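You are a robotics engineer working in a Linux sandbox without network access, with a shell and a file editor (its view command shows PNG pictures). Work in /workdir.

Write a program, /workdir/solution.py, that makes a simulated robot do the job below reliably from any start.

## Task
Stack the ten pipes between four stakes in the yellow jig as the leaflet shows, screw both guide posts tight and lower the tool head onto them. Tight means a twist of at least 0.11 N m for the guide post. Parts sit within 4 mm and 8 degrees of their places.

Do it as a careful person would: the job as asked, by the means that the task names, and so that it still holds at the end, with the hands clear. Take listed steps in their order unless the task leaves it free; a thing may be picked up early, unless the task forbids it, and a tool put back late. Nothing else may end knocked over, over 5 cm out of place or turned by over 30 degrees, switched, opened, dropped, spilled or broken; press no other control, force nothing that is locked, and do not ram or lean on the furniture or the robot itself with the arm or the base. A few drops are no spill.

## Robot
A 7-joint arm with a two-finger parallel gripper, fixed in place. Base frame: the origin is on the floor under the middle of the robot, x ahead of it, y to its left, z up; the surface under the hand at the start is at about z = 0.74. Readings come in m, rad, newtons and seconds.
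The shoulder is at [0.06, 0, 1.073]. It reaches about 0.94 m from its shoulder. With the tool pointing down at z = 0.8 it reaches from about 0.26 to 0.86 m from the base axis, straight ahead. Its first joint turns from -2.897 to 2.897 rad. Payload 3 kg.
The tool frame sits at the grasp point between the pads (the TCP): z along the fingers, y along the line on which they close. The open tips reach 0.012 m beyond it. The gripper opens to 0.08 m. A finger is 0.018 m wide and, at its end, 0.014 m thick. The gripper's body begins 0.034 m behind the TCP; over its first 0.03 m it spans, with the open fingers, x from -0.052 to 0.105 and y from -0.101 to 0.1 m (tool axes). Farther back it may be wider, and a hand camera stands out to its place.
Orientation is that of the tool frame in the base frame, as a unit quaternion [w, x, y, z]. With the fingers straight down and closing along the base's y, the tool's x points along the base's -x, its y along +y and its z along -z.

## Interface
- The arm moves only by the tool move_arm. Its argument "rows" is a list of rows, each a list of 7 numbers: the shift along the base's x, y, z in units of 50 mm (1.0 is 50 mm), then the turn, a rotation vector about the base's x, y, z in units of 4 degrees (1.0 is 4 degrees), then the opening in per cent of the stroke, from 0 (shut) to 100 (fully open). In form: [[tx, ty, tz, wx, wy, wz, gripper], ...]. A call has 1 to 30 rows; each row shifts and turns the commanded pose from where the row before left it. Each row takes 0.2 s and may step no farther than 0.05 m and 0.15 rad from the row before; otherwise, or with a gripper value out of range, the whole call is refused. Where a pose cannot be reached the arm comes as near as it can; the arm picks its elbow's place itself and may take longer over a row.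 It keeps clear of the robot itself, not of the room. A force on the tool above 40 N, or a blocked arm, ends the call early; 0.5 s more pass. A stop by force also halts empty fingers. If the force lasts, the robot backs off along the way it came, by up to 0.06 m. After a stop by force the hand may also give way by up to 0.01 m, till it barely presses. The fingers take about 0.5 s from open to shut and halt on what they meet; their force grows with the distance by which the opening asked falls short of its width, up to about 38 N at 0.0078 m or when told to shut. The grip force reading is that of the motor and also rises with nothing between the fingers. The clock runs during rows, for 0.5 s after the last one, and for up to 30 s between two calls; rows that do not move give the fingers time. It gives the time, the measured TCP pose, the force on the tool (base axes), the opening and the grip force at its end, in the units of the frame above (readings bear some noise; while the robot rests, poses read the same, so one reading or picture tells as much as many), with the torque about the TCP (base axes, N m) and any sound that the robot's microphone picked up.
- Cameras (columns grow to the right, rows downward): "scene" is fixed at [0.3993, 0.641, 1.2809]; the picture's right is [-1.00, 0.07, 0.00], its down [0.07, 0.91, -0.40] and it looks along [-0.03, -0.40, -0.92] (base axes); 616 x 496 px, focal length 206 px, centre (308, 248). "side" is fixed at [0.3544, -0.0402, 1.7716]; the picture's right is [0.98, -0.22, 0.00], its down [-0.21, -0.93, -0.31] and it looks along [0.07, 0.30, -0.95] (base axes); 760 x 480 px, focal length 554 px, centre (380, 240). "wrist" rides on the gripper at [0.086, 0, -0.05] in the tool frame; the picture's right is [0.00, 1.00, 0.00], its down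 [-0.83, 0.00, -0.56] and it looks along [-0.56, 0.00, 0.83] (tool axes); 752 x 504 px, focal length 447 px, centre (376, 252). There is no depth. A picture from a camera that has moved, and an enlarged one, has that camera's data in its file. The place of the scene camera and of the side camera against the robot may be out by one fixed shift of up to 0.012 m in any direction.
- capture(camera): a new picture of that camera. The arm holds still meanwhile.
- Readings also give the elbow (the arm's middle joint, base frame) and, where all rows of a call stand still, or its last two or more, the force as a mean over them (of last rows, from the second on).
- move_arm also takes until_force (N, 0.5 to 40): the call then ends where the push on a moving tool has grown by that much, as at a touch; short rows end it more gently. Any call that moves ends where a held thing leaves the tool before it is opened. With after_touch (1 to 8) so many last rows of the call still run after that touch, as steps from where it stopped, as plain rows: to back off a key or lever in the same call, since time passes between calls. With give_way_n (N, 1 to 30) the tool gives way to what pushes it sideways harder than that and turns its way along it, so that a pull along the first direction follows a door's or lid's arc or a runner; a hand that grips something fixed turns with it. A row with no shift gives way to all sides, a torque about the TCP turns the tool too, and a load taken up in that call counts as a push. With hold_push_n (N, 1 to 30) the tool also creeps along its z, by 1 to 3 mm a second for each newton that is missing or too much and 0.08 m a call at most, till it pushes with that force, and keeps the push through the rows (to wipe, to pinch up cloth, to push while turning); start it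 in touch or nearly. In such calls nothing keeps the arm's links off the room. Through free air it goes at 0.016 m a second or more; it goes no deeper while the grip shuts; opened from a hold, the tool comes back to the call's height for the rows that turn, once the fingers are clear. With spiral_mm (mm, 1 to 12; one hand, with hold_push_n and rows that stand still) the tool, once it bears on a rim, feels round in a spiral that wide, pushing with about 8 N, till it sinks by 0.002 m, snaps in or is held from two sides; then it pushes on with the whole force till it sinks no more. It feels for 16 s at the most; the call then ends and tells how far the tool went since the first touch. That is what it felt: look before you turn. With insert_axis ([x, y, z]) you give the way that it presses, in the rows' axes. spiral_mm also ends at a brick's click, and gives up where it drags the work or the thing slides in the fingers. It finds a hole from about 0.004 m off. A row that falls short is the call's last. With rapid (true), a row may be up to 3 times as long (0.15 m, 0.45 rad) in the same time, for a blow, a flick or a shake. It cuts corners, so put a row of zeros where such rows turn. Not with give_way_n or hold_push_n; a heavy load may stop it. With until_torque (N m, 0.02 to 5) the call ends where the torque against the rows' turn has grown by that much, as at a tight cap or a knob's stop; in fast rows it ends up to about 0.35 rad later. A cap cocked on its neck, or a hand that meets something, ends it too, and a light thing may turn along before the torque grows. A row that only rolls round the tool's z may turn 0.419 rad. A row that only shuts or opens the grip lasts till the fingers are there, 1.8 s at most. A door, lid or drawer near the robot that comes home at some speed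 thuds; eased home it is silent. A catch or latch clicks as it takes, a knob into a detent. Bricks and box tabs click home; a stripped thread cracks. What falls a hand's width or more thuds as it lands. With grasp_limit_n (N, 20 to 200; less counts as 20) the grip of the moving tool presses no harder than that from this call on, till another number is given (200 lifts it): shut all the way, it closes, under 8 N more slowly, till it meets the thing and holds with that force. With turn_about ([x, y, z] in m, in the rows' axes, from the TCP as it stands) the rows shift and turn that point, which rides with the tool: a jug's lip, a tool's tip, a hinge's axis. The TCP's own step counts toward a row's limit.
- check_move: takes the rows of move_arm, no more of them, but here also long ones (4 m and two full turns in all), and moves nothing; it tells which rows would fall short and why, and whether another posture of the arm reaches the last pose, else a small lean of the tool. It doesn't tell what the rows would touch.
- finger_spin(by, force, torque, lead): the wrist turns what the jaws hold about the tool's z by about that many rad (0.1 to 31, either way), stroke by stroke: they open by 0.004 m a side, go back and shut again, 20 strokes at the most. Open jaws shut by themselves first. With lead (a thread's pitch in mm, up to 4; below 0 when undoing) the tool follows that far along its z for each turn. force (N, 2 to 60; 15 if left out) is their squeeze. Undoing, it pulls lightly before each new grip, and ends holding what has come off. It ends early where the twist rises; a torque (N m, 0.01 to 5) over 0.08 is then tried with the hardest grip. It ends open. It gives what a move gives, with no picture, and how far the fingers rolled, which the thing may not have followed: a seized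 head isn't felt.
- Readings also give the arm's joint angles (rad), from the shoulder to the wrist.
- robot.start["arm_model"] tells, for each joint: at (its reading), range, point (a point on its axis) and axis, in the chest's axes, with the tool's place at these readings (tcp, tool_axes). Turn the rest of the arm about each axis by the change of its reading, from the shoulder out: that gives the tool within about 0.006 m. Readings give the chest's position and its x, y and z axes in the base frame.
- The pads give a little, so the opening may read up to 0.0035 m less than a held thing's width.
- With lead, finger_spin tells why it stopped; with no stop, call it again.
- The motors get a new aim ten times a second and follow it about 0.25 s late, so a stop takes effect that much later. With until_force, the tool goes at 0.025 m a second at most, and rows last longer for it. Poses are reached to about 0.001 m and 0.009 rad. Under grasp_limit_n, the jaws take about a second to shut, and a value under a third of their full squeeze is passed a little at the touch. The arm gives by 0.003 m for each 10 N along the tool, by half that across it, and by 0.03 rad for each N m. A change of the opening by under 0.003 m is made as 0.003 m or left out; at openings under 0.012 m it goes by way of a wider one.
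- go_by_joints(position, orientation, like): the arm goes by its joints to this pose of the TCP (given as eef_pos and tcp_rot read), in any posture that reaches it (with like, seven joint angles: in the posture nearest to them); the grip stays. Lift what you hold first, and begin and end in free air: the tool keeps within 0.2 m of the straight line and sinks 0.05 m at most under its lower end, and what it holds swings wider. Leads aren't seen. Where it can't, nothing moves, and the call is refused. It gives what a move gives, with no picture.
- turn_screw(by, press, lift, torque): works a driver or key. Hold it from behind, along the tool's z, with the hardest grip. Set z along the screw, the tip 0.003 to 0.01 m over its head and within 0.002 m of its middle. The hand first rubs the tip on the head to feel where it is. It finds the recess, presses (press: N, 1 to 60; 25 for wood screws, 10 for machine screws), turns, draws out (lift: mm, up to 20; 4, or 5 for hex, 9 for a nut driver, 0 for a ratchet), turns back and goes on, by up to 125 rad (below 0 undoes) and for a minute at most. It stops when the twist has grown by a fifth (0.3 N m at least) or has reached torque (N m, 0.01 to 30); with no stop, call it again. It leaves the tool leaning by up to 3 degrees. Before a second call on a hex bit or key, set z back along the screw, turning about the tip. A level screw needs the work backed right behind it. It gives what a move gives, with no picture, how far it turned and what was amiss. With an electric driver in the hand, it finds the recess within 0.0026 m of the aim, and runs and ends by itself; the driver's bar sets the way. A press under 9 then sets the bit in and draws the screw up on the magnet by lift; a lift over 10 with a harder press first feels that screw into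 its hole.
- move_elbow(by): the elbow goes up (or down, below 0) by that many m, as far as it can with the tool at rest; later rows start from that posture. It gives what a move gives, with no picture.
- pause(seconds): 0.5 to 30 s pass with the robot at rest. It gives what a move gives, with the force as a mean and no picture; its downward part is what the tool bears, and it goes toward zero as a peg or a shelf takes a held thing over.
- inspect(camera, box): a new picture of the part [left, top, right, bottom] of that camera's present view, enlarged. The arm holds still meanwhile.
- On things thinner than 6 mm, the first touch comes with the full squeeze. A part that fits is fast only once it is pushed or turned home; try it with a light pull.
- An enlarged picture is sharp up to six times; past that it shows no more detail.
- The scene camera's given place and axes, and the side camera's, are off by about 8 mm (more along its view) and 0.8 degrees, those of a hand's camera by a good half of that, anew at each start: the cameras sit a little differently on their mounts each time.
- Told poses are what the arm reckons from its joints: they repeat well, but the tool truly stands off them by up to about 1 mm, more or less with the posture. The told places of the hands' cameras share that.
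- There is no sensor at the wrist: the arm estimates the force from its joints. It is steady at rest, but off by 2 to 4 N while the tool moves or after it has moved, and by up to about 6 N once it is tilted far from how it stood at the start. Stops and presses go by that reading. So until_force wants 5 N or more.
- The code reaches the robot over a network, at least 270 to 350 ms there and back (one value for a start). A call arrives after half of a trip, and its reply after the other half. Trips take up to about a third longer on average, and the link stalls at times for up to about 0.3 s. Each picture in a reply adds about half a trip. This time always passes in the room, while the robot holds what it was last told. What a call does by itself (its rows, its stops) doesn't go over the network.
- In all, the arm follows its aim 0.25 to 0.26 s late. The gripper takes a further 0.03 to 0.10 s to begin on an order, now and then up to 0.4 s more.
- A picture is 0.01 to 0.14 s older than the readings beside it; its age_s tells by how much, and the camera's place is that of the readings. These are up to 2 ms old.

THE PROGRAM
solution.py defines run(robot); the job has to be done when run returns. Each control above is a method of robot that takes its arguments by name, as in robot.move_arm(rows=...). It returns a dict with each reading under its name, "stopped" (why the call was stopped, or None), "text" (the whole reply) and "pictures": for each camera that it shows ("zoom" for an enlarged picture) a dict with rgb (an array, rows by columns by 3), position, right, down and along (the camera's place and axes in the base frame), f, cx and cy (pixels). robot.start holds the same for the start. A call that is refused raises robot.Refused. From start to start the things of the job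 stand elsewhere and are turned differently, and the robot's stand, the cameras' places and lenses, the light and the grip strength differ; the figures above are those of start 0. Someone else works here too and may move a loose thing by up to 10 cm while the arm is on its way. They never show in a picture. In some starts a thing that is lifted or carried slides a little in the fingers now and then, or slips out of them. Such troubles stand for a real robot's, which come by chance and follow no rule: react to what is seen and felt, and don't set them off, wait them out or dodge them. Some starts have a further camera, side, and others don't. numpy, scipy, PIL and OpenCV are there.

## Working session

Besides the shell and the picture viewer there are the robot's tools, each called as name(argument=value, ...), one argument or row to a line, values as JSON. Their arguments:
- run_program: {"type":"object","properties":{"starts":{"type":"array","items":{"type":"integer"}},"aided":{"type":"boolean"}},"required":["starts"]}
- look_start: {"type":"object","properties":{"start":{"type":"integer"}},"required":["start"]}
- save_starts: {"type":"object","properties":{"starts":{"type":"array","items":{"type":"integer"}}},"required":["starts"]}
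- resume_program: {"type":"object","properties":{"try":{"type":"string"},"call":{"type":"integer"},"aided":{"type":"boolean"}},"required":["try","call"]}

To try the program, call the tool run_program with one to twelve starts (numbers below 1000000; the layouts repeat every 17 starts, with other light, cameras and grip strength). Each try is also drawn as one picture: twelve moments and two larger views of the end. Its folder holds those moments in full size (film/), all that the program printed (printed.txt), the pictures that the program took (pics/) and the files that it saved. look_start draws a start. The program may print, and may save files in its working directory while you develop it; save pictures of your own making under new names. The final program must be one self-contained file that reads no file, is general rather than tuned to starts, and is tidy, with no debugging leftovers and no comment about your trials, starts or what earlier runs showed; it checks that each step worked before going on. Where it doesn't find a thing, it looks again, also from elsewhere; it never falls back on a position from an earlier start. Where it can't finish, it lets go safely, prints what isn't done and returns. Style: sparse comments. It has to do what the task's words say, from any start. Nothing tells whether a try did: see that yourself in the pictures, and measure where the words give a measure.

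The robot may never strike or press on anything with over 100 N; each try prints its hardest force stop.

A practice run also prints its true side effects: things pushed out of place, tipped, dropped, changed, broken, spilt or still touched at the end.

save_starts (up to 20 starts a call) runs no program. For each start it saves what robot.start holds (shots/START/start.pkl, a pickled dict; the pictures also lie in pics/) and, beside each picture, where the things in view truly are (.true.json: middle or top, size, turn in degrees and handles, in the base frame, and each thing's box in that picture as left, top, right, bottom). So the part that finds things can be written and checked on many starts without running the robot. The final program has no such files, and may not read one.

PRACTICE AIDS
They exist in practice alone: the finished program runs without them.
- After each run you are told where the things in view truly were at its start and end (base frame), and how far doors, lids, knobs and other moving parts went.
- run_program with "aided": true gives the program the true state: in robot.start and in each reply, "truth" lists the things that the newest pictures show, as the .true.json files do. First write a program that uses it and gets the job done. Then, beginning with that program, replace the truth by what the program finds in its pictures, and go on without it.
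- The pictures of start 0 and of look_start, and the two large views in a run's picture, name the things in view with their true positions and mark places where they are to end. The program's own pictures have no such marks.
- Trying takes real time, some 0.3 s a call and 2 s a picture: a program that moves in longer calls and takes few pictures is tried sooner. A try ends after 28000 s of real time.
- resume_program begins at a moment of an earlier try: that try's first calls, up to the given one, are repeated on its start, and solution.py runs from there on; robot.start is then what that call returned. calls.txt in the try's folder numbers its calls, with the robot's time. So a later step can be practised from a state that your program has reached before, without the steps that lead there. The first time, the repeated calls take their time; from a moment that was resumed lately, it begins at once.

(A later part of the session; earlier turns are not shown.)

run_program(
  starts=[10011,10012,10013,10014,10015,10016,10017,10018,10019,10020,10021,10022],
  aided=true,
)

```text
start 10011: the program ran to its end; ended at 822 s after 302 calls; force stops 0; side effects: none; picture: runs/036_start10011/film.png
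truly, at the start (base frame, m): short pipe middle [0.168, 0.52, 0.771], turned 45.0 degrees; short pipe middle [0.539, 0.15, 0.771], turned 45.0 degrees; short pipe middle [0.212, 0.568, 0.771], turned 45.0 degrees; short pipe middle [0.58, 0.199, 0.771], turned 45.0 degrees; short pipe middle [0.254, 0.616, 0.771], turned 45.0 degrees; short pipe middle [0.626, 0.243, 0.771], turned 45.0 degrees; short pipe middle [0.301, 0.659, 0.771], turned 45.0 degrees; short pipe middle [0.669, 0.291, 0.771], turned 45.0 degrees; short pipe middle [0.344, 0.707, 0.771], turned 45.0 degrees; short pipe middle [0.721, 0.33, 0.771], turned 45.0 degrees; blue stake middle [0.101, 0.652, 0.783], turned -45.0 degrees; blue stake middle [0.14, 0.691, 0.783], turned -45.0 degrees; blue stake middle [0.179, 0.73, 0.783], turned -45.0 degrees; blue stake middle [0.217, 0.769, 0.783], turned -45.0 degrees; red tool head middle [0.354, 0.284, 0.783], turned -48.0 degrees; guide post middle [0.693, 0.113, 0.854], turned -45.0 degrees
truly, at the end (base frame, m): short pipe middle [0.482, 0.386, 0.79], turned -45.0 degrees; short pipe middle [0.539, 0.15, 0.771], turned 45.0 degrees; short pipe middle [0.007, 0.701, 0.757], turned 135.0 degrees; short pipe middle [0.58, 0.199, 0.771], turned 45.0 degrees; short pipe middle [0.254, 0.616, 0.771], turned 45.0 degrees; short pipe middle [0.626, 0.243, 0.771], turned 45.0 degrees; short pipe middle [0.301, 0.659, 0.771], turned 45.0 degrees; short pipe middle [0.699, 0.005, 0.757], turned -46.0 degrees; short pipe middle [0.344, 0.707, 0.771], turned 45.0 degrees; short pipe middle [0.721, 0.33, 0.771], turned 45.0 degrees; blue stake middle [0.532, 0.401, 0.789], turned -104.0 degrees; blue stake middle [0.415, 0.518, 0.789], turned -30.0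 degrees; blue stake middle [0.469, 0.337, 0.789], turned -41.0 degrees; blue stake middle [0.352, 0.454, 0.789], turned 66.0 degrees; red tool head middle [0.354, 0.284, 0.783], turned -48.0 degrees; guide post middle [0.693, 0.113, 0.854], turned -45.0 degrees
['DROP stake 0.80', 'DROP stake 0.10', 'DROP stake 0.16', 'DROP stake 0.65', 'Stopping: stakes in.', 'Not done: place pipe (9), place tool head (1), pla', '10 pipe 458.5 4 stake 0.8 1 head 230.3 1 post 279.8'] [2.9 1.5 2.1]

start 10012: the program ran to its end; ended at 896 s after 304 calls; force stops 0; side effects: none; picture: runs/036_start10012/film.png
truly, at the start (base frame, m): short pipe middle [0.204, 0.485, 0.771], turned 45.0 degrees; short pipe middle [0.574, 0.114, 0.771], turned 45.0 degrees; short pipe middle [0.247, 0.532, 0.771], turned 45.0 degrees; short pipe middle [0.616, 0.163, 0.771], turned 45.0 degrees; short pipe middle [0.289, 0.581, 0.771], turned 45.0 degrees; short pipe middle [0.662, 0.208, 0.771], turned 45.0 degrees; short pipe middle [0.337, 0.624, 0.771], turned 45.0 degrees; short pipe middle [0.705, 0.256, 0.771], turned 45.0 degrees; short pipe middle [0.379, 0.671, 0.771], turned 45.0 degrees; short pipe middle [0.757, 0.294, 0.771], turned 45.0 degrees; blue stake middle [0.136, 0.617, 0.783], turned -45.0 degrees; blue stake middle [0.175, 0.656, 0.783], turned -45.0 degrees; blue stake middle [0.214, 0.695, 0.783], turned -45.0 degrees; blue stake middle [0.253, 0.734, 0.783], turned -45.0 degrees; red tool head middle [0.404, 0.312, 0.783], turned 144.0 degrees; guide post middle [0.728, 0.078, 0.854], turned -45.0 degrees
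truly, at the end (base frame, m): short pipe middle [0.736, -0.028, 0.757], turned -45.0 degrees; short pipe middle [0.574, 0.114, 0.771], turned 45.0 degrees; short pipe middle [0.043, 0.666, 0.757], turned 135.0 degrees; short pipe middle [0.616, 0.163, 0.771], turned 45.0 degrees; short pipe middle [0.289, 0.581, 0.771], turned 45.0 degrees; short pipe middle [0.662, 0.208, 0.771], turned 45.0 degrees; short pipe middle [0.337, 0.624, 0.771], turned 45.0 degrees; short pipe middle [0.705, 0.256, 0.771], turned 45.0 degrees; short pipe middle [0.379, 0.671, 0.771], turned 45.0 degrees; short pipe middle [0.757, 0.294, 0.771], turned 45.0 degrees; blue stake middle [0.504, 0.302, 0.789], turned -87.0 degrees; blue stake middle [0.45, 0.483, 0.789], turned -91.0 degrees; blue stake middle [0.568, 0.366, 0.789], turned -60.0 degrees; blue stake middle [0.387, 0.419, 0.789], turned 3.0 degrees; red tool head middle [0.404, 0.312, 0.783], turned 144.0 degrees; guide post middle [0.728, 0.078, 0.854], turned -45.0 degrees
['DROP stake 0.27', 'DROP stake 0.67', 'DROP stake 0.64', 'Stopping: stakes in.', 'Not done: place pipe (10), place tool head (1), pl', '10 pipe 457.6 4 stake 0.8 1 head 191.0 1 post 279.8'] [2.9 1.6 1.9]

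start 10013: the program ran to its end; ended at 2922 s after 1044 calls; force stops 0; side effects: none; picture: runs/036_start10013/film.png
truly, at the start (base frame, m): short pipe middle [0.204, 0.414, 0.771], turned 45.0 degrees; short pipe middle [0.574, 0.044, 0.771], turned 45.0 degrees; short pipe middle [0.247, 0.462, 0.771], turned 45.0 degrees; short pipe middle [0.616, 0.093, 0.771], turned 45.0 degrees; short pipe middle [0.289, 0.51, 0.771], turned 45.0 degrees; short pipe middle [0.662, 0.137, 0.771], turned 45.0 degrees; short pipe middle [0.337, 0.553, 0.771], turned 45.0 degrees; short pipe middle [0.705, 0.185, 0.771], turned 45.0 degrees; short pipe middle [0.379, 0.601, 0.771], turned 45.0 degrees; short pipe middle [0.757, 0.223, 0.771], turned 45.0 degrees; blue stake middle [0.136, 0.546, 0.783], turned -45.0 degrees; blue stake middle [0.175, 0.585, 0.783], turned -45.0 degrees; blue stake middle [0.214, 0.624, 0.783], turned -45.0 degrees; blue stake middle [0.253, 0.663, 0.783], turned -45.0 degrees; red tool head middle [0.371, 0.219, 0.783], turned -44.0 degrees; guide post middle [0.728, 0.007, 0.854], turned -45.0 degrees
truly, at the end (base frame, m): short pipe middle [0.491, 0.308, 0.791], turned -45.0 degrees; short pipe middle [0.518, 0.28, 0.79], turned -45.0 degrees; short pipe middle [0.434, 0.361, 0.791], turned -45.0 degrees; short pipe middle [0.463, 0.334, 0.79], turned -45.0 degrees; short pipe middle [0.477, 0.321, 0.818], turned -45.0 degrees; short pipe middle [0.505, 0.294, 0.818], turned -45.0 degrees; short pipe middle [0.49, 0.307, 0.845], turned -45.0 degrees; short pipe middle [0.449, 0.348, 0.818], turned -45.0 degrees; short pipe middle [0.477, 0.321, 0.872], turned -45.0 degrees; short pipe middle [0.463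, 0.335, 0.845], turned -45.0 degrees; blue stake middle [0.568, 0.295, 0.789], turned 70.0 degrees; blue stake middle [-0.146, 0.653, 0.746], turned -178.0 degrees; blue stake middle [0.451, 0.412, 0.789], turned -45.0 degrees; blue stake middle [0.504, 0.231, 0.789], turned 139.0 degrees; red tool head middle [0.371, 0.219, 0.783], turned -44.0 degrees; guide post middle [0.728, 0.007, 0.854], turned -45.0 degrees
['DROP stake 0.11', 'DROP stake 0.15', 'DROP stake 0.65', 'LOST stake at [ 41.   1. 137.]', ": a stake isn't where it should be.", 'Stopping: no stake can be brought to its place.', 'Not done: place stake (1), place tool head (1), pl', '10 pipe 2.8 4 stake 614.9 1 head 215.5 1 post 279.8'] [2.5 2.1 2. ]

start 10014: the program ran to its end; ended at 867 s after 311 calls; force stops 0; side effects: none; picture: runs/036_start10014/film.png
truly, at the start (base frame, m): short pipe middle [0.274, 0.485, 0.771], turned 45.0 degrees; short pipe middle [0.645, 0.114, 0.771], turned 45.0 degrees; short pipe middle [0.318, 0.532, 0.771], turned 45.0 degrees; short pipe middle [0.687, 0.163, 0.771], turned 45.0 degrees; short pipe middle [0.36, 0.581, 0.771], turned 45.0 degrees; short pipe middle [0.732, 0.208, 0.771], turned 45.0 degrees; short pipe middle [0.407, 0.624, 0.771], turned 45.0 degrees; short pipe middle [0.775, 0.255, 0.771], turned 45.0 degrees; short pipe middle [0.45, 0.671, 0.771], turned 45.0 degrees; short pipe middle [0.827, 0.294, 0.771], turned 45.0 degrees; blue stake middle [0.207, 0.617, 0.783], turned -45.0 degrees; blue stake middle [0.246, 0.656, 0.783], turned -45.0 degrees; blue stake middle [0.285, 0.695, 0.783], turned -45.0 degrees; blue stake middle [0.324, 0.734, 0.783], turned -45.0 degrees; red tool head middle [0.455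, 0.294, 0.783], turned -49.0 degrees; guide post middle [0.799, 0.078, 0.854], turned -45.0 degrees
truly, at the end (base frame, m): short pipe middle [0.274, 0.485, 0.771], turned 45.0 degrees; short pipe middle [0.645, 0.114, 0.771], turned 45.0 degrees; short pipe middle [0.318, 0.532, 0.771], turned 45.0 degrees; short pipe middle [0.687, 0.163, 0.771], turned 45.0 degrees; short pipe middle [0.134, 0.587, 0.757], turned 45.0 degrees; short pipe middle [0.732, 0.208, 0.771], turned 45.0 degrees; short pipe middle [0.406, 0.624, 0.771], turned 45.0 degrees; short pipe middle [0.775, 0.255, 0.771], turned 45.0 degrees; short pipe middle [0.45, 0.671, 0.771], turned 45.0 degrees; short pipe middle [0.827, 0.294, 0.771], turned 45.0 degrees; blue stake middle [0.639, 0.365, 0.789], turned 22.0 degrees; blue stake middle [0.521, 0.483, 0.789], turned -116.0 degrees; blue stake middle [0.575, 0.302, 0.789], turned -19.0 degrees; blue stake middle [0.458, 0.419, 0.789], turned -8.0 degrees; red tool head middle [0.455, 0.294, 0.783], turned -49.0 degrees; guide post middle [0.799, 0.078, 0.854], turned -45.0 degrees
['DROP stake 0.48', 'DROP stake 0.66', 'DROP stake 0.29', 'DROP stake 0.29', 'Stopping: stakes in.', 'Not done: place pipe (10), place tool head (1), pl', '10 pipe 404.6 4 stake 0.9 1 head 207.4 1 post 279.8'] [2.3 1.2 2.9]

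start 10015: the program ran to its end; ended at 1512 s after 474 calls; force stops 0; side effects: none; picture: runs/036_start10015/film.png
truly, at the start (base frame, m): short pipe middle [0.133, 0.485, 0.771], turned 45.0 degrees; short pipe middle [0.504, 0.114, 0.771], turned 45.0 degrees; short pipe middle [0.176, 0.532, 0.771], turned 45.0 degrees; short pipe middle [0.545, 0.163, 0.771], turned 45.0 degrees; short pipe middle [0.218, 0.581, 0.771], turned 45.0 degrees; short pipe middle [0.591, 0.208, 0.771], turned 45.0 degrees; short pipe middle [0.266, 0.624, 0.771], turned 45.0 degrees; short pipe middle [0.634, 0.256, 0.771], turned 45.0 degrees; short pipe middle [0.309, 0.671, 0.771], turned 45.0 degrees; short pipe middle [0.686, 0.294, 0.771], turned 45.0 degrees; blue stake middle [0.065, 0.617, 0.783], turned -45.0 degrees; blue stake middle [0.104, 0.656, 0.783], turned -45.0 degrees; blue stake middle [0.143, 0.695, 0.783], turned -45.0 degrees; blue stake middle [0.182, 0.734, 0.783], turned -45.0 degrees; red tool head middle [0.276, 0.296, 0.783], turned -50.0 degrees; guide post middle [0.658, 0.078, 0.854], turned -45.0 degrees
truly, at the end (base frame, m): short pipe middle [0.42, 0.379, 0.845], turned -45.0 degrees; short pipe middle [0.419, 0.378, 0.79], turned -45.0 degrees; short pipe middle [0.447, 0.351, 0.79], turned -45.0 degrees; short pipe middle [0.365, 0.433, 0.79], turned -45.0 degrees; short pipe middle [0.393, 0.406, 0.791], turned -45.0 degrees; short pipe middle [0.434, 0.365, 0.818], turned -45.0 degrees; short pipe middle [0.379, 0.42, 0.818], turned -45.0 degrees; short pipe middle [0.407, 0.392, 0.818], turned -45.0 degrees; short pipe middle [0.407, 0.392, 0.872], turned -45.0 degrees; short pipe middle [0.393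, 0.406, 0.845], turned -45.0 degrees; blue stake middle [0.349, 0.315, 0.746], turned 21.0 degrees; blue stake middle [0.497, 0.366, 0.789], turned -45.0 degrees; blue stake middle [0.38, 0.483, 0.789], turned -30.0 degrees; blue stake middle [0.433, 0.302, 0.789], turned -75.0 degrees; red tool head middle [0.275, 0.296, 0.783], turned -50.0 degrees; guide post middle [0.658, 0.078, 0.854], turned -45.0 degrees
['DROP stake 0.36', 'LOST stake at [-327.  -69.  138.]', ": the stake isn't between the fingers.", 'DROP stake 0.71', 'Stopping: no stake can be brought to its place.', 'Not done: place stake (1), place tool head (1), pl', '10 pipe 1.9 4 stake 96.0 1 head 226.7 1 post 279.8'] [2.5 2.3 2.2]

start 10016: the program ran to its end; ended at 1232 s after 416 calls; force stops 0; side effects: none; picture: runs/036_start10016/film.png
truly, at the start (base frame, m): short pipe middle [0.274, 0.485, 0.771], turned 45.0 degrees; short pipe middle [0.645, 0.114, 0.771], turned 45.0 degrees; short pipe middle [0.318, 0.532, 0.771], turned 45.0 degrees; short pipe middle [0.687, 0.163, 0.771], turned 45.0 degrees; short pipe middle [0.36, 0.581, 0.771], turned 45.0 degrees; short pipe middle [0.732, 0.208, 0.771], turned 45.0 degrees; short pipe middle [0.407, 0.624, 0.771], turned 45.0 degrees; short pipe middle [0.775, 0.255, 0.771], turned 45.0 degrees; short pipe middle [0.45, 0.671, 0.771], turned 45.0 degrees; short pipe middle [0.827, 0.294, 0.771], turned 45.0 degrees; blue stake middle [0.207, 0.617, 0.783], turned -45.0 degrees; blue stake middle [0.246, 0.656, 0.783], turned -45.0 degrees; blue stake middle [0.285, 0.695, 0.783], turned -45.0 degrees; blue stake middle [0.324, 0.734, 0.783], turned -45.0 degrees; red tool head middle [0.447, 0.276, 0.783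], turned -40.0 degrees; guide post middle [0.799, 0.078, 0.854], turned -45.0 degrees
truly, at the end (base frame, m): short pipe middle [0.274, 0.485, 0.771], turned 45.0 degrees; short pipe middle [0.645, 0.114, 0.771], turned 45.0 degrees; short pipe middle [0.656, 0.466, 0.757], turned -135.0 degrees; short pipe middle [0.687, 0.163, 0.771], turned 45.0 degrees; short pipe middle [0.253, 0.806, 0.757], turned 135.0 degrees; short pipe middle [0.732, 0.208, 0.771], turned 45.0 degrees; short pipe middle [0.808, -0.031, 0.757], turned -45.0 degrees; short pipe middle [0.775, 0.255, 0.771], turned 45.0 degrees; short pipe middle [0.113, 0.664, 0.757], turned 135.0 degrees; short pipe middle [0.827, 0.294, 0.771], turned 45.0 degrees; blue stake middle [0.639, 0.365, 0.789], turned 8.0 degrees; blue stake middle [0.521, 0.483, 0.789], turned -24.0 degrees; blue stake middle [0.575, 0.302, 0.789], turned 11.0 degrees; blue stake middle [0.457, 0.419, 0.789], turned 9.0 degrees; red tool head middle [0.447, 0.276, 0.783], turned -40.0 degrees; guide post middle [0.799, 0.078, 0.854], turned -45.0 degrees
['DROP stake 0.18', ': the arm fell short.', ': the arm fell short.', 'DROP stake 0.44', 'DROP stake 0.22', 'DROP stake 0.22', 'NUDGE', 'Stopping: stakes in.', 'Not done: place pipe (10), place tool head (1), pl', '10 pipe 457.5 4 stake 0.9 1 head 220.1 1 post 279.8'] [2.7 1.6 2.8]

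start 10017: the program ran to its end; ended at 763 s after 274 calls; force stops 0; side effects: none; picture: runs/036_start10017/film.png
truly, at the start (base frame, m): short pipe middle [0.239, 0.45, 0.771], turned 45.0 degrees; short pipe middle [0.61, 0.079, 0.771], turned 45.0 degrees; short pipe middle [0.282, 0.497, 0.771], turned 45.0 degrees; short pipe middle [0.651, 0.128, 0.771], turned 45.0 degrees; short pipe middle [0.324, 0.545, 0.771], turned 45.0 degrees; short pipe middle [0.697, 0.172, 0.771], turned 45.0 degrees; short pipe middle [0.372, 0.588, 0.771], turned 45.0 degrees; short pipe middle [0.74, 0.22, 0.771], turned 45.0 degrees; short pipe middle [0.415, 0.636, 0.771], turned 45.0 degrees; short pipe middle [0.792, 0.259, 0.771], turned 45.0 degrees; blue stake middle [0.172, 0.582, 0.783], turned -45.0 degrees; blue stake middle [0.21, 0.62, 0.783], turned -45.0 degrees; blue stake middle [0.249, 0.659, 0.783], turned -45.0 degrees; blue stake middle [0.288, 0.698, 0.783], turned -45.0 degrees; red tool head middle [0.386, 0.279, 0.783], turned -45.0 degrees; guide post middle [0.764, 0.042, 0.854], turned -45.0 degrees
truly, at the end (base frame, m): short pipe middle [0.239, 0.45, 0.771], turned 45.0 degrees; short pipe middle [0.61, 0.079, 0.771], turned 45.0 degrees; short pipe middle [0.282, 0.497, 0.771], turned 45.0 degrees; short pipe middle [0.651, 0.128, 0.771], turned 45.0 degrees; short pipe middle [0.324, 0.546, 0.771], turned 45.0 degrees; short pipe middle [0.697, 0.172, 0.771], turned 45.0 degrees; short pipe middle [0.372, 0.588, 0.771], turned 45.0 degrees; short pipe middle [0.74, 0.22, 0.771], turned 45.0 degrees; short pipe middle [0.415, 0.636, 0.771], turned 45.0 degrees; short pipe middle [0.792, 0.259, 0.771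], turned 45.0 degrees; blue stake middle [0.486, 0.447, 0.789], turned 62.0 degrees; blue stake middle [0.603, 0.33, 0.789], turned -60.0 degrees; blue stake middle [0.539, 0.266, 0.789], turned -82.0 degrees; blue stake middle [0.422, 0.384, 0.789], turned 28.0 degrees; red tool head middle [0.386, 0.279, 0.783], turned -45.0 degrees; guide post middle [0.764, 0.042, 0.854], turned -45.0 degrees
['DROP stake 0.25', 'DROP stake 0.37', 'DROP stake 0.80', 'DROP stake 0.21', 'Stopping: stakes in.', 'Not done: place pipe (10), place tool head (1), pl', '10 pipe 245.7 4 stake 0.9 1 head 216.3 1 post 279.8'] [1.6 2.2 2.6]

start 10018: the program ran to its end; ended at 570 s after 233 calls; force stops 0; side effects: none; picture: runs/036_start10018/film.png
truly, at the start (base frame, m): short pipe middle [0.239, 0.52, 0.771], turned 45.0 degrees; short pipe middle [0.61, 0.15, 0.771], turned 45.0 degrees; short pipe middle [0.282, 0.568, 0.771], turned 45.0 degrees; short pipe middle [0.651, 0.199, 0.771], turned 45.0 degrees; short pipe middle [0.324, 0.616, 0.771], turned 45.0 degrees; short pipe middle [0.697, 0.243, 0.771], turned 45.0 degrees; short pipe middle [0.372, 0.659, 0.771], turned 45.0 degrees; short pipe middle [0.74, 0.291, 0.771], turned 45.0 degrees; short pipe middle [0.415, 0.707, 0.771], turned 45.0 degrees; short pipe middle [0.792, 0.33, 0.771], turned 45.0 degrees; blue stake middle [0.171, 0.652, 0.783], turned -45.0 degrees; blue stake middle [0.21, 0.691, 0.783], turned -45.0 degrees; blue stake middle [0.249, 0.73, 0.783], turned -45.0 degrees; blue stake middle [0.288, 0.769, 0.783], turned -45.0 degrees; red tool head middle [0.412, 0.288, 0.783], turned -23.0 degrees; guide post middle [0.764, 0.113, 0.854], turned -45.0 degrees
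truly, at the end (base frame, m): short pipe middle [0.239, 0.52, 0.771], turned 45.0 degrees; short pipe middle [0.61, 0.15, 0.771], turned 45.0 degrees; short pipe middle [0.282, 0.568, 0.771], turned 45.0 degrees; short pipe middle [0.651, 0.199, 0.771], turned 45.0 degrees; short pipe middle [0.324, 0.616, 0.771], turned 45.0 degrees; short pipe middle [0.697, 0.243, 0.771], turned 45.0 degrees; short pipe middle [0.372, 0.659, 0.771], turned 45.0 degrees; short pipe middle [0.74, 0.291, 0.771], turned 45.0 degrees; short pipe middle [0.415, 0.707, 0.771], turned 45.0 degrees; short pipe middle [0.792, 0.33, 0.771], turned 45.0 degrees; blue stake middle [0.603, 0.401, 0.789], turned -60.0 degrees; blue stake middle [0.486, 0.519, 0.789], turned 0.0 degrees; blue stake middle [0.539, 0.338, 0.789], turned 17.0 degrees; blue stake middle [0.422, 0.455, 0.789], turned -71.0 degrees; red tool head middle [0.412, 0.288, 0.783], turned -23.0 degrees; guide post middle [0.764, 0.113, 0.854], turned -45.0 degrees
['DROP stake 0.05', 'DROP stake 0.55', 'DROP stake 0.77', 'DROP stake 0.12', ": the stake doesn't go into its place.", 'Stopping: stakes in.', 'Not done: place pipe (10), place tool head (1), pl', '10 pipe 245.7 4 stake 1.2 1 head 233.1 1 post 279.8'] [2.  1.2 1.7]

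start 10019: the program ran to its end; ended at 1515 s after 508 calls; force stops 0; side effects: none; picture: runs/036_start10019/film.png
truly, at the start (base frame, m): short pipe middle [0.204, 0.485, 0.771], turned 45.0 degrees; short pipe middle [0.574, 0.114, 0.771], turned 45.0 degrees; short pipe middle [0.247, 0.532, 0.771], turned 45.0 degrees; short pipe middle [0.616, 0.163, 0.771], turned 45.0 degrees; short pipe middle [0.289, 0.581, 0.771], turned 45.0 degrees; short pipe middle [0.662, 0.208, 0.771], turned 45.0 degrees; short pipe middle [0.337, 0.624, 0.771], turned 45.0 degrees; short pipe middle [0.705, 0.255, 0.771], turned 45.0 degrees; short pipe middle [0.379, 0.671, 0.771], turned 45.0 degrees; short pipe middle [0.757, 0.294, 0.771], turned 45.0 degrees; blue stake middle [0.136, 0.617, 0.783], turned -45.0 degrees; blue stake middle [0.175, 0.656, 0.783], turned -45.0 degrees; blue stake middle [0.214, 0.695, 0.783], turned -45.0 degrees; blue stake middle [0.253, 0.734, 0.783], turned -45.0 degrees; red tool head middle [0.395, 0.3, 0.783], turned -48.0 degrees; guide post middle [0.728, 0.078, 0.854], turned -45.0 degrees
truly, at the end (base frame, m): 
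['DROP stake 0.77', 'DROP stake 0.75', ": the stake isn't between the fingers.", ': the arm fell short.', ": the stake doesn't go into its place.", 'DROP stake 0.29', ': the arm fell short.', 'DROP stake 0.20', ': the arm fell short.', 'Stopping: stakes in.', 'Not done: place pipe (10), place tool head (1), pl'] [2.7 1.8 2.4]

start 10020: the program ran to its end; ended at 823 s after 285 calls; force stops 0; side effects: none; picture: runs/036_start10020/film.png
truly, at the start (base frame, m): short pipe middle [0.239, 0.52, 0.771], turned 45.0 degrees; short pipe middle [0.61, 0.15, 0.771], turned 45.0 degrees; short pipe middle [0.282, 0.568, 0.771], turned 45.0 degrees; short pipe middle [0.651, 0.199, 0.771], turned 45.0 degrees; short pipe middle [0.324, 0.616, 0.771], turned 45.0 degrees; short pipe middle [0.697, 0.243, 0.771], turned 45.0 degrees; short pipe middle [0.372, 0.659, 0.771], turned 45.0 degrees; short pipe middle [0.74, 0.291, 0.771], turned 45.0 degrees; short pipe middle [0.415, 0.707, 0.771], turned 45.0 degrees; short pipe middle [0.792, 0.329, 0.771], turned 45.0 degrees; blue stake middle [0.172, 0.652, 0.783], turned -45.0 degrees; blue stake middle [0.211, 0.691, 0.783], turned -45.0 degrees; blue stake middle [0.249, 0.73, 0.783], turned -45.0 degrees; blue stake middle [0.288, 0.769, 0.783], turned -45.0 degrees; red tool head middle [0.428, 0.324, 0.783], turned -41.0 degrees; guide post middle [0.764, 0.113, 0.854], turned -45.0 degrees
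truly, at the end (base frame, m): short pipe middle [0.239, 0.52, 0.771], turned 45.0 degrees; short pipe middle [0.61, 0.15, 0.771], turned 45.0 degrees; short pipe middle [0.282, 0.568, 0.771], turned 45.0 degrees; short pipe middle [0.651, 0.199, 0.771], turned 45.0 degrees; short pipe middle [0.079, 0.701, 0.757], turned 135.0 degrees; short pipe middle [0.697, 0.243, 0.771], turned 45.0 degrees; short pipe middle [0.372, 0.659, 0.771], turned 45.0 degrees; short pipe middle [0.74, 0.291, 0.771], turned 45.0 degrees; short pipe middle [0.415, 0.707, 0.771], turned 45.0 degrees; short pipe middle [0.792, 0.329, 0.771], turned 45.0 degrees; blue stake middle [0.603, 0.401, 0.789], turned 77.0 degrees; blue stake middle [0.422, 0.454, 0.789], turned -17.0 degrees; blue stake middle [0.54, 0.337, 0.789], turned -105.0 degrees; blue stake middle [0.486, 0.518, 0.789], turned -45.0 degrees; red tool head middle [0.594, 0.523, 0.783], turned -45.0 degrees; guide post middle [0.764, 0.113, 0.854], turned -45.0 degrees
['DROP stake 0.45', 'DROP stake 0.35', 'DROP stake 0.40', 'Stopping: stakes in.', 'Not done: place pipe (10), place tool head (1), pl', '10 pipe 457.6 4 stake 0.7 1 head 200.8 1 post 279.8'] [2.2 1.2 2.9]

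start 10021: the program ran to its end; ended at 805 s after 265 calls; force stops 0; side effects: none; picture: runs/036_start10021/film.png
truly, at the start (base frame, m): short pipe middle [0.168, 0.52, 0.771], turned 45.0 degrees; short pipe middle [0.539, 0.15, 0.771], turned 45.0 degrees; short pipe middle [0.212, 0.568, 0.771], turned 45.0 degrees; short pipe middle [0.58, 0.199, 0.771], turned 45.0 degrees; short pipe middle [0.254, 0.616, 0.771], turned 45.0 degrees; short pipe middle [0.626, 0.243, 0.771], turned 45.0 degrees; short pipe middle [0.301, 0.659, 0.771], turned 45.0 degrees; short pipe middle [0.669, 0.291, 0.771], turned 45.0 degrees; short pipe middle [0.344, 0.707, 0.771], turned 45.0 degrees; short pipe middle [0.721, 0.329, 0.771], turned 45.0 degrees; blue stake middle [0.101, 0.652, 0.783], turned -45.0 degrees; blue stake middle [0.14, 0.691, 0.783], turned -45.0 degrees; blue stake middle [0.179, 0.73, 0.783], turned -45.0 degrees; blue stake middle [0.218, 0.769, 0.783], turned -45.0 degrees; red tool head middle [0.326, 0.331, 0.783], turned -50.0 degrees; guide post middle [0.693, 0.113, 0.854], turned -45.0 degrees
truly, at the end (base frame, m): short pipe middle [0.152, 0.844, 0.757], turned 135.0 degrees; short pipe middle [0.539, 0.15, 0.771], turned 45.0 degrees; short pipe middle [0.645, 0.002, 0.757], turned 45.0 degrees; short pipe middle [0.58, 0.199, 0.771], turned 45.0 degrees; short pipe middle [0.551, 0.501, 0.757], turned -135.0 degrees; short pipe middle [0.626, 0.243, 0.771], turned 45.0 degrees; short pipe middle [0.008, 0.705, 0.757], turned 135.0 degrees; short pipe middle [0.669, 0.291, 0.771], turned 45.0 degrees; short pipe middle [0.344, 0.707, 0.771], turned 45.0 degrees; short pipe middle [0.721, 0.329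, 0.771], turned 45.0 degrees; blue stake middle [0.351, 0.455, 0.789], turned -97.0 degrees; blue stake middle [0.533, 0.401, 0.789], turned -45.0 degrees; blue stake middle [0.415, 0.518, 0.789], turned -30.0 degrees; blue stake middle [0.469, 0.337, 0.789], turned -59.0 degrees; red tool head middle [0.326, 0.331, 0.783], turned -50.0 degrees; guide post middle [0.693, 0.113, 0.854], turned -45.0 degrees
['DROP stake 0.44', 'DROP stake 0.28', 'Stopping: stakes in.', 'Not done: place pipe (10), place tool head (1), pl', '10 pipe 459.7 4 stake 0.7 1 head 217.8 1 post 279.8'] [2.9 1.5 2.3]

start 10022: the program ran to its end; ended at 593 s after 228 calls; force stops 0; side effects: none; picture: runs/036_start10022/film.png
truly, at the start (base frame, m): short pipe middle [0.274, 0.485, 0.771], turned 45.0 degrees; short pipe middle [0.645, 0.114, 0.771], turned 45.0 degrees; short pipe middle [0.318, 0.532, 0.771], turned 45.0 degrees; short pipe middle [0.686, 0.163, 0.771], turned 45.0 degrees; short pipe middle [0.36, 0.581, 0.771], turned 45.0 degrees; short pipe middle [0.732, 0.208, 0.771], turned 45.0 degrees; short pipe middle [0.407, 0.624, 0.771], turned 45.0 degrees; short pipe middle [0.775, 0.256, 0.771], turned 45.0 degrees; short pipe middle [0.45, 0.671, 0.771], turned 45.0 degrees; short pipe middle [0.827, 0.294, 0.771], turned 45.0 degrees; blue stake middle [0.207, 0.617, 0.783], turned -45.0 degrees; blue stake middle [0.246, 0.656, 0.783], turned -45.0 degrees; blue stake middle [0.285, 0.695, 0.783], turned -45.0 degrees; blue stake middle [0.324, 0.734, 0.783], turned -45.0 degrees; red tool head middle [0.468, 0.297, 0.783], turned 148.0 degrees; guide post middle [0.799, 0.078, 0.854], turned -45.0 degrees
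truly, at the end (base frame, m): short pipe middle [0.274, 0.485, 0.771], turned 45.0 degrees; short pipe middle [0.645, 0.114, 0.771], turned 45.0 degrees; short pipe middle [0.318, 0.532, 0.771], turned 45.0 degrees; short pipe middle [0.686, 0.163, 0.771], turned 45.0 degrees; short pipe middle [0.36, 0.581, 0.771], turned 45.0 degrees; short pipe middle [0.732, 0.208, 0.771], turned 45.0 degrees; short pipe middle [0.407, 0.624, 0.771], turned 45.0 degrees; short pipe middle [0.776, 0.255, 0.771], turned 45.0 degrees; short pipe middle [0.45, 0.671, 0.771], turned 45.0 degrees; short pipe middle [0.827, 0.294, 0.771], turned 45.0 degrees; blue stake middle [0.638, 0.365, 0.789], turned -11.0 degrees; blue stake middle [0.521, 0.483, 0.789], turned -53.0 degrees; blue stake middle [0.575, 0.302, 0.789], turned -50.0 degrees; blue stake middle [0.457, 0.419, 0.789], turned -19.0 degrees; red tool head middle [0.468, 0.297, 0.783], turned 148.0 degrees; guide post middle [0.799, 0.078, 0.854], turned -45.0 degrees
['DROP stake 0.79', 'DROP stake 0.15', 'DROP stake 0.04', 'DROP stake 0.53', 'Stopping: stakes in.', 'Not done: place pipe (10), place tool head (1), pl', '10 pipe 245.6 4 stake 0.9 1 head 200.5 1 post 279.8'] [2.4 1.3 2. ]
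```

```bash
cd /workdir && for r in 10019 10016; do echo == $r; grep -B5 -A3 "fell short" runs/036_start$r/log.txt | grep -v "align\|inhand" | cut -c1-330; done | head -60; tail -8 runs/036_start10019/log.txt | cut -c1-250
```

```text
== 10019
 603.5    feel short 0.8
 604.8    grip 0.0112 30.1 [0.17, 1.16, -0.56, 1.17, 0.82, 1.56, 0.27]
 621.0    move_arm {} z 0.9302 F [0.3, 1.3, 1.9] Tz -0.35 w 0.0112  ["out of reach, approached as far as the arm can: row 25 (row 25: the arm would meet the robot's body; short by 0.025 m and 0.0 rad)"]
 622.0    move_arm {} z 0.9300 F [0.4, 1.2, 2.1] Tz -0.34 w 0.0112  ["out of reach, approached as far as the arm can: row 1 (row 1: the arm would meet the robot's body; short by 0.014 m and 0.0 rad)"]
 624.1    go_by_joints {'position': [0.1699, 0.6493, 1.08], 'orientation': [0.426, -0.34, 0.819, 0.177], 'like': [1.4031262477284934, 0.0, 0.0, 2.1, 0.0, 1.1, 0.6161463296177074]} z 1.0805 F [0.4, 0.1, 2.0] Tz -0.23 w 0.0112  
 624.1 PRINT Looking again: the arm fell short.
 642.1    move_arm {'until_force': 7.5} z 0.7557 F [2.3, -0.6, 1.1] Tz -0.13 w 0.0112 stopped in row 8: TOUCH 
 642.1    feel short 6.6
--
1096.7    move_arm {'until_force': 7.5} z 0.8121 F [0.5, -0.8, 2.1] Tz -0.32 w 0.0112 stopped in row 16: TOUCH 
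1096.7    feel short 9.8
1101.6    move_arm {} z 0.8310 F [-0.1, 2.4, 2.2] Tz -0.43 w 0.0241  ["out of reach, approached as far as the arm can: row 1 (row 1: the arm would meet the robot's body; short by 0.009 m and 0.0 rad)"]
1102.8    move_arm {} z 0.8307 F [0.0, 2.1, 2.6] Tz -0.41 w 0.0241  ["out of reach, approached as far as the arm can: row 1 (row 1: the arm would meet the robot's body; short by 0.012 m and 0.0 rad)"]
1104.5    go_by_joints {'position': [0.1437, 0.6399, 0.9807], 'orientation': [0.452, -0.2, 0.863, 0.105], 'like': [1.4407330392938835, 0.0, 0.0, 2.1, 0.0, 1.1, 0.9852738870989612]} z 0.9805 F [0.2, 1.6, 2.2] Tz -0.37 w 0.0241  
1104.5 PRINT Looking again: the arm fell short.
1108.5    move_arm {'until_force': 15} z 1.0091 F [0.6, 2.6, 3.5] Tz -0.49 w 0.032  
1115.6    go_by_joints {'position': [0.014, 0.6047, 1.1485], 'orientation': [-0.016, -0.093, 0.996, -0.001], 'like': [1.6467208785348215, 0.0, 0.0, 2.1, 0.0, 1.1, 1.4605137953252458]} z 1.1485 F [2.7, -0.2, -0.2] Tz -0.02 w 0.032  
--
1443.2    move_arm {'until_force': 7.5} z 0.8116 F [1.5, 0.9, 2.6] Tz -0.3 w 0.0112 stopped in row 17: TOUCH 
1443.2    feel short 9.8
1448.2    move_arm {} z 0.8300 F [1.3, 1.1, 3.6] Tz -0.41 w 0.0241  ["out of reach, approached as far as the arm can: row 1 (row 1: the arm would meet the robot's body; short by 0.01 m and 0.0 rad)"]
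1449.3    move_arm {} z 0.8298 F [1.3, 1.1, 3.6] Tz -0.4 w 0.0241  ["out of reach, approached as far as the arm can: row 1 (row 1: the arm would meet the robot's body; short by 0.012 m and 0.0 rad)"]
1451.1    go_by_joints {'position': [0.1435, 0.6406, 0.9798], 'orientation': [0.454, -0.2, 0.862, 0.104], 'like': [1.4411805471115884, 0.0, 0.0, 2.1, 0.0, 1.1, 0.9852111293747532]} z 0.9801 F [-0.1, 0.5, 3.5] Tz -0.37 w 0.0241  
1451.1 PRINT Looking again: the arm fell short.
1455.2    move_arm {'until_force': 15} z 1.0084 F [1.6, 0.8, 2.5] Tz -0.29 w 0.032  
1468.2    go_by_joints {'position': [0.1002, 0.5283, 1.149], 'orientation': [-0.014, -0.679, 0.734, -0.012], 'like': [1.494849553677207, 0.0, 0.0, 2.1, 0.0, 1.1, 0.0018624958930137936]} z 1.1491 F [0.5, 2.1, -0.3] Tz -0.09 w 0.032  
== 10016
 317.3    move_arm {'until_force': 7.5} z 0.7558 F [-1.0, -2.3, 1.4] Tz 0.18 w 0.0241  
 317.3    feel short 0.4
 318.6    grip 0.0109 35.6 [1.55, 0.7, 0.07, 1.98, -1.75, 0.55, -0.72]
 328.8    move_arm {} z 0.9409 F [-0.3, -2.7, -0.9] Tz 0.11 w 0.0109  ['out of reach, approached as far as the arm can: row 10 (row 10: joint 5, 6 at its end (1 is at the shoulder); short by 0.013 m and 0.052 rad)']
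 330.4    move_elbow {'by': 0.3} z 0.9409 F [-0.3, -2.6, -0.8] Tz 0.11 w 0.0109  ['out of reach, approached as far as the arm can: row 1']
 330.4 PRINT Looking again: the arm fell short.
 340.3    move_arm {} z 0.9610 F [0.2, -2.3, 0.6] Tz 0.2 w 0.0109  ["out of reach, approached as far as the arm can: row 9 (row 9: the arm would meet the robot's body; short by 0.005 m and 0.017 rad)"]
 342.0    move_elbow {'by': 0.3} z 0.9610 F [0.2, -2.4, 0.5] Tz 0.18 w 0.0109  ['out of reach, approached as far as the arm can: row 1']
 343.5    move_arm {'until_force': 7.5} z 0.9589 F [-0.4, -2.8, -0.3] Tz 0.21 w 0.0109 stopped in row 4: the arm was blocked (arm near the robot's body) ['stops so far: 1']
 343.5    feel short 198.9
 347.2    move_arm {'until_force': 15} z 0.9599 F [0.0, -2.0, -0.1] Tz 0.14 w 0.0189  ["out of reach, approached as far as the arm can: row 2 (row 2: the arm would meet the robot's body; short by 0.009 m and 0.0 rad)", 'stops so far: 1']
 348.3    move_arm {} z 0.9612 F [0.2, -2.9, -0.2] Tz 0.24 w 0.0189  ["out of reach, approached as far as the arm can: row 1 (row 1: the arm would meet the robot's body; short by 0.006 m and 0.0 rad)", 'stops so far: 1']
 352.8    go_by_joints {'position': [0.0719, 0.6145, 1.1112], 'orientation': [-0.143, 0.868, 0.347, 0.326], 'like': [1.5514334093498883, 0.0, 0.0, 2.1, 0.0, 1.1, -2.3507747268026247]} z 1.1114 F [-0.1, -2.7, 0.1] Tz 0.23 w 0.0189  ['stops so far: 1']
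 352.8 PRINT Looking again: the arm fell short.
 357.2    move_arm {'until_force': 15} z 1.1491 F [-0.1, -2.7, 0.7] Tz 0.21 w 0.0269  ['stops so far: 1']
1494.8    align jig/other 1 pic 101 0.54 moved [-0.7 -0.1  0. ] turn 0.0 
1501.2    move_arm {'until_force': 7.5} z 0.8016 F [0.0, 0.0, 1.3] Tz -0.05 w 0.0116 stopped in row 18: TOUCH 
1501.2    feel short 7.7
1506.1    align stake 1 pic 102 0.43 moved [-0.2 -0.4  0.3] turn 0.0 
1506.1 PRINT Stopping: stakes in.
1510.8    move_arm {'until_force': 15} z 0.9317 F [1.5, -0.6, 1.0] Tz -0.16 w 0.0326  
1514.9 PRINT Not done: place pipe (10), place tool head (1), place guide post (2), tighten guide post (2)
1514.9 FRAME [0.4788, 0.3921, 0.7401]
```

```bash
cd /workdir && grep "PRINT\|DROP\|search\|PLAN stake\|PLAN tool\|no reach" runs/036_start10015/log.txt | cut -c1-200 | awk '$1>560' | uniq -f2 | head -14; grep "PRINT\|DROP\|search\|PLAN stake\|PLAN tool\|no reach" runs/036_start10015/log.txt | cut -c1-200 | tail -12; echo; grep "DROP\|search stake\|LOST\|left the" runs/036_start10013/log.txt | cut -c1-160 | head -24 | tail -16
```

```text
 588.9 PLAN stake 1 0 t 4.1 none
 588.9 PLAN stake 1 44 t 20.2 [-283.  -26.   19.] tilt 14 yaw 64 span 0.511 -> [-395. -155.   16.] tilt 20 yaw 41 span 0.543 g [-10.   0.   0.]
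 630.3 PRINT Looking again: stopped in row 8: the held thing left the tool; the commanded pose is now the measured one.
 651.2 search stake 1 of 1 views 3 pic 42 t 0.7 [0.64] [-340.  -39.    9.] [1.0, 0.02, 0.09]
 651.2    no reach [-148.  -83.  115.] tilt 55 yaw -82 span 0.406
 651.2 PLAN stake 1 0 t 2.0 none
 651.2    no reach [-148.  -83.  115.] tilt 55 yaw -82 span 0.406
 651.2 PLAN stake 1 44 t 12.2 [-363.  -39.   17.] tilt 25 yaw 52 span 0.607 -> [-255. -177.   16.] tilt 20 yaw 140 span 0.344 g [-10.   0.  22.]
 724.8    no reach [-148.  -83.  123.] tilt 55 yaw -82 span 0.404
 724.8 PLAN stake 1 0 t 1.7 [-256. -185.   16.] tilt 42 yaw 140 span 0.339 -> [-92. -50.  77.] tilt 48 yaw -75 span 0.400 g [-10.   0.  28.]
 751.5 PRINT Looking again: the stake isn't between the fingers.
 774.6 search stake 1 of 1 views 3 pic 51 t 0.8 [0.68] [-267.  -97.    6.] [-0.09, 1.0, 0.0]
 774.6 PLAN stake 1 0 t 1.4 none
 774.6 PLAN stake 1 44 t 29.3 [-267.  -97.   15.] tilt 0 yaw 60 span 0.446 -> [-256. -155.   15.] tilt 7 yaw 52 span 0.409 g [-8.8  0.   0. ]
1408.0 PLAN stake 1 67 t 6.0 none
1408.0 PLAN stake 1 3067 t 5.6 none
1450.2 search stake 1 of 1 views 3 pic 93 t 0.7 [0.65] [ 16. -96.   6.] [-0.92, 0.4, -0.0]
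1450.2 PLAN stake 1 0 t 1.9 none
1450.2 PLAN stake 1 67 t 6.0 none
1450.2 PLAN stake 1 3067 t 6.0 none
1482.6 search stake 1 of 1 views 3 pic 96 t 0.8 [0.67] [ 15. -96.   6.] [-0.92, 0.4, -0.0]
1482.6 PLAN stake 1 0 t 2.2 none
1482.6 PLAN stake 1 67 t 6.0 none
1482.6 PLAN stake 1 3067 t 5.7 none
1482.6 PRINT Stopping: no stake can be brought to its place.
1511.4 PRINT Not done: place stake (1), place tool head (1), place guide post (2), tighten guide post (2)

 363.2 search stake 0 of 1 views 6 pic 38 t 1.1 
 379.1 search stake 0 of 1 views 6 pic 41 t 1.0 
 391.1 search stake 0 of 1 views 6 pic 44 t 1.1 
 406.3 search stake 0 of 1 views 6 pic 47 t 1.0 
 422.6 search stake 0 of 1 views 6 pic 50 t 1.0 
 438.9 search stake 0 of 1 views 6 pic 53 t 1.0 
 454.7 search stake 0 of 1 views 6 pic 56 t 4.4 [0.11, 0.0, 0.2, 0.0, 0.01, 0.02, 0.02, 0.03, 0.13, 0.14]
 474.7 search stake 0 of 1 views 6 pic 59 t 3.7 [0.0, 0.05, 0.04, 0.04]
 493.2 search stake 0 of 1 views 6 pic 62 t 3.9 [0.0, 0.0, 0.0, 0.0, 0.0]
 512.5 search stake 0 of 1 views 6 pic 65 t 6.0 [0.0, 0.04, 0.0, 0.02, 0.02, 0.12, 0.02, 0.01, 0.01, 0.11]
 537.1 search stake 0 of 1 views 6 pic 68 t 1.1 
 552.8 search stake 0 of 1 views 6 pic 71 t 1.0 
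 612.5 DROP stake 0.65 [ 48. -16. 186.] tilt 0 yaw 47 span 0.435
 636.9 search stake 1 of 2 views 3 pic 78 t 0.8 [0.69] [41.  2. 18.] [-0.95, 0.31, 0.0]
 651.1 search stake 0 of 1 views 6 pic 81 t 1.1 
 670.3 search stake 0 of 1 views 6 pic 84 t 1.1 
```

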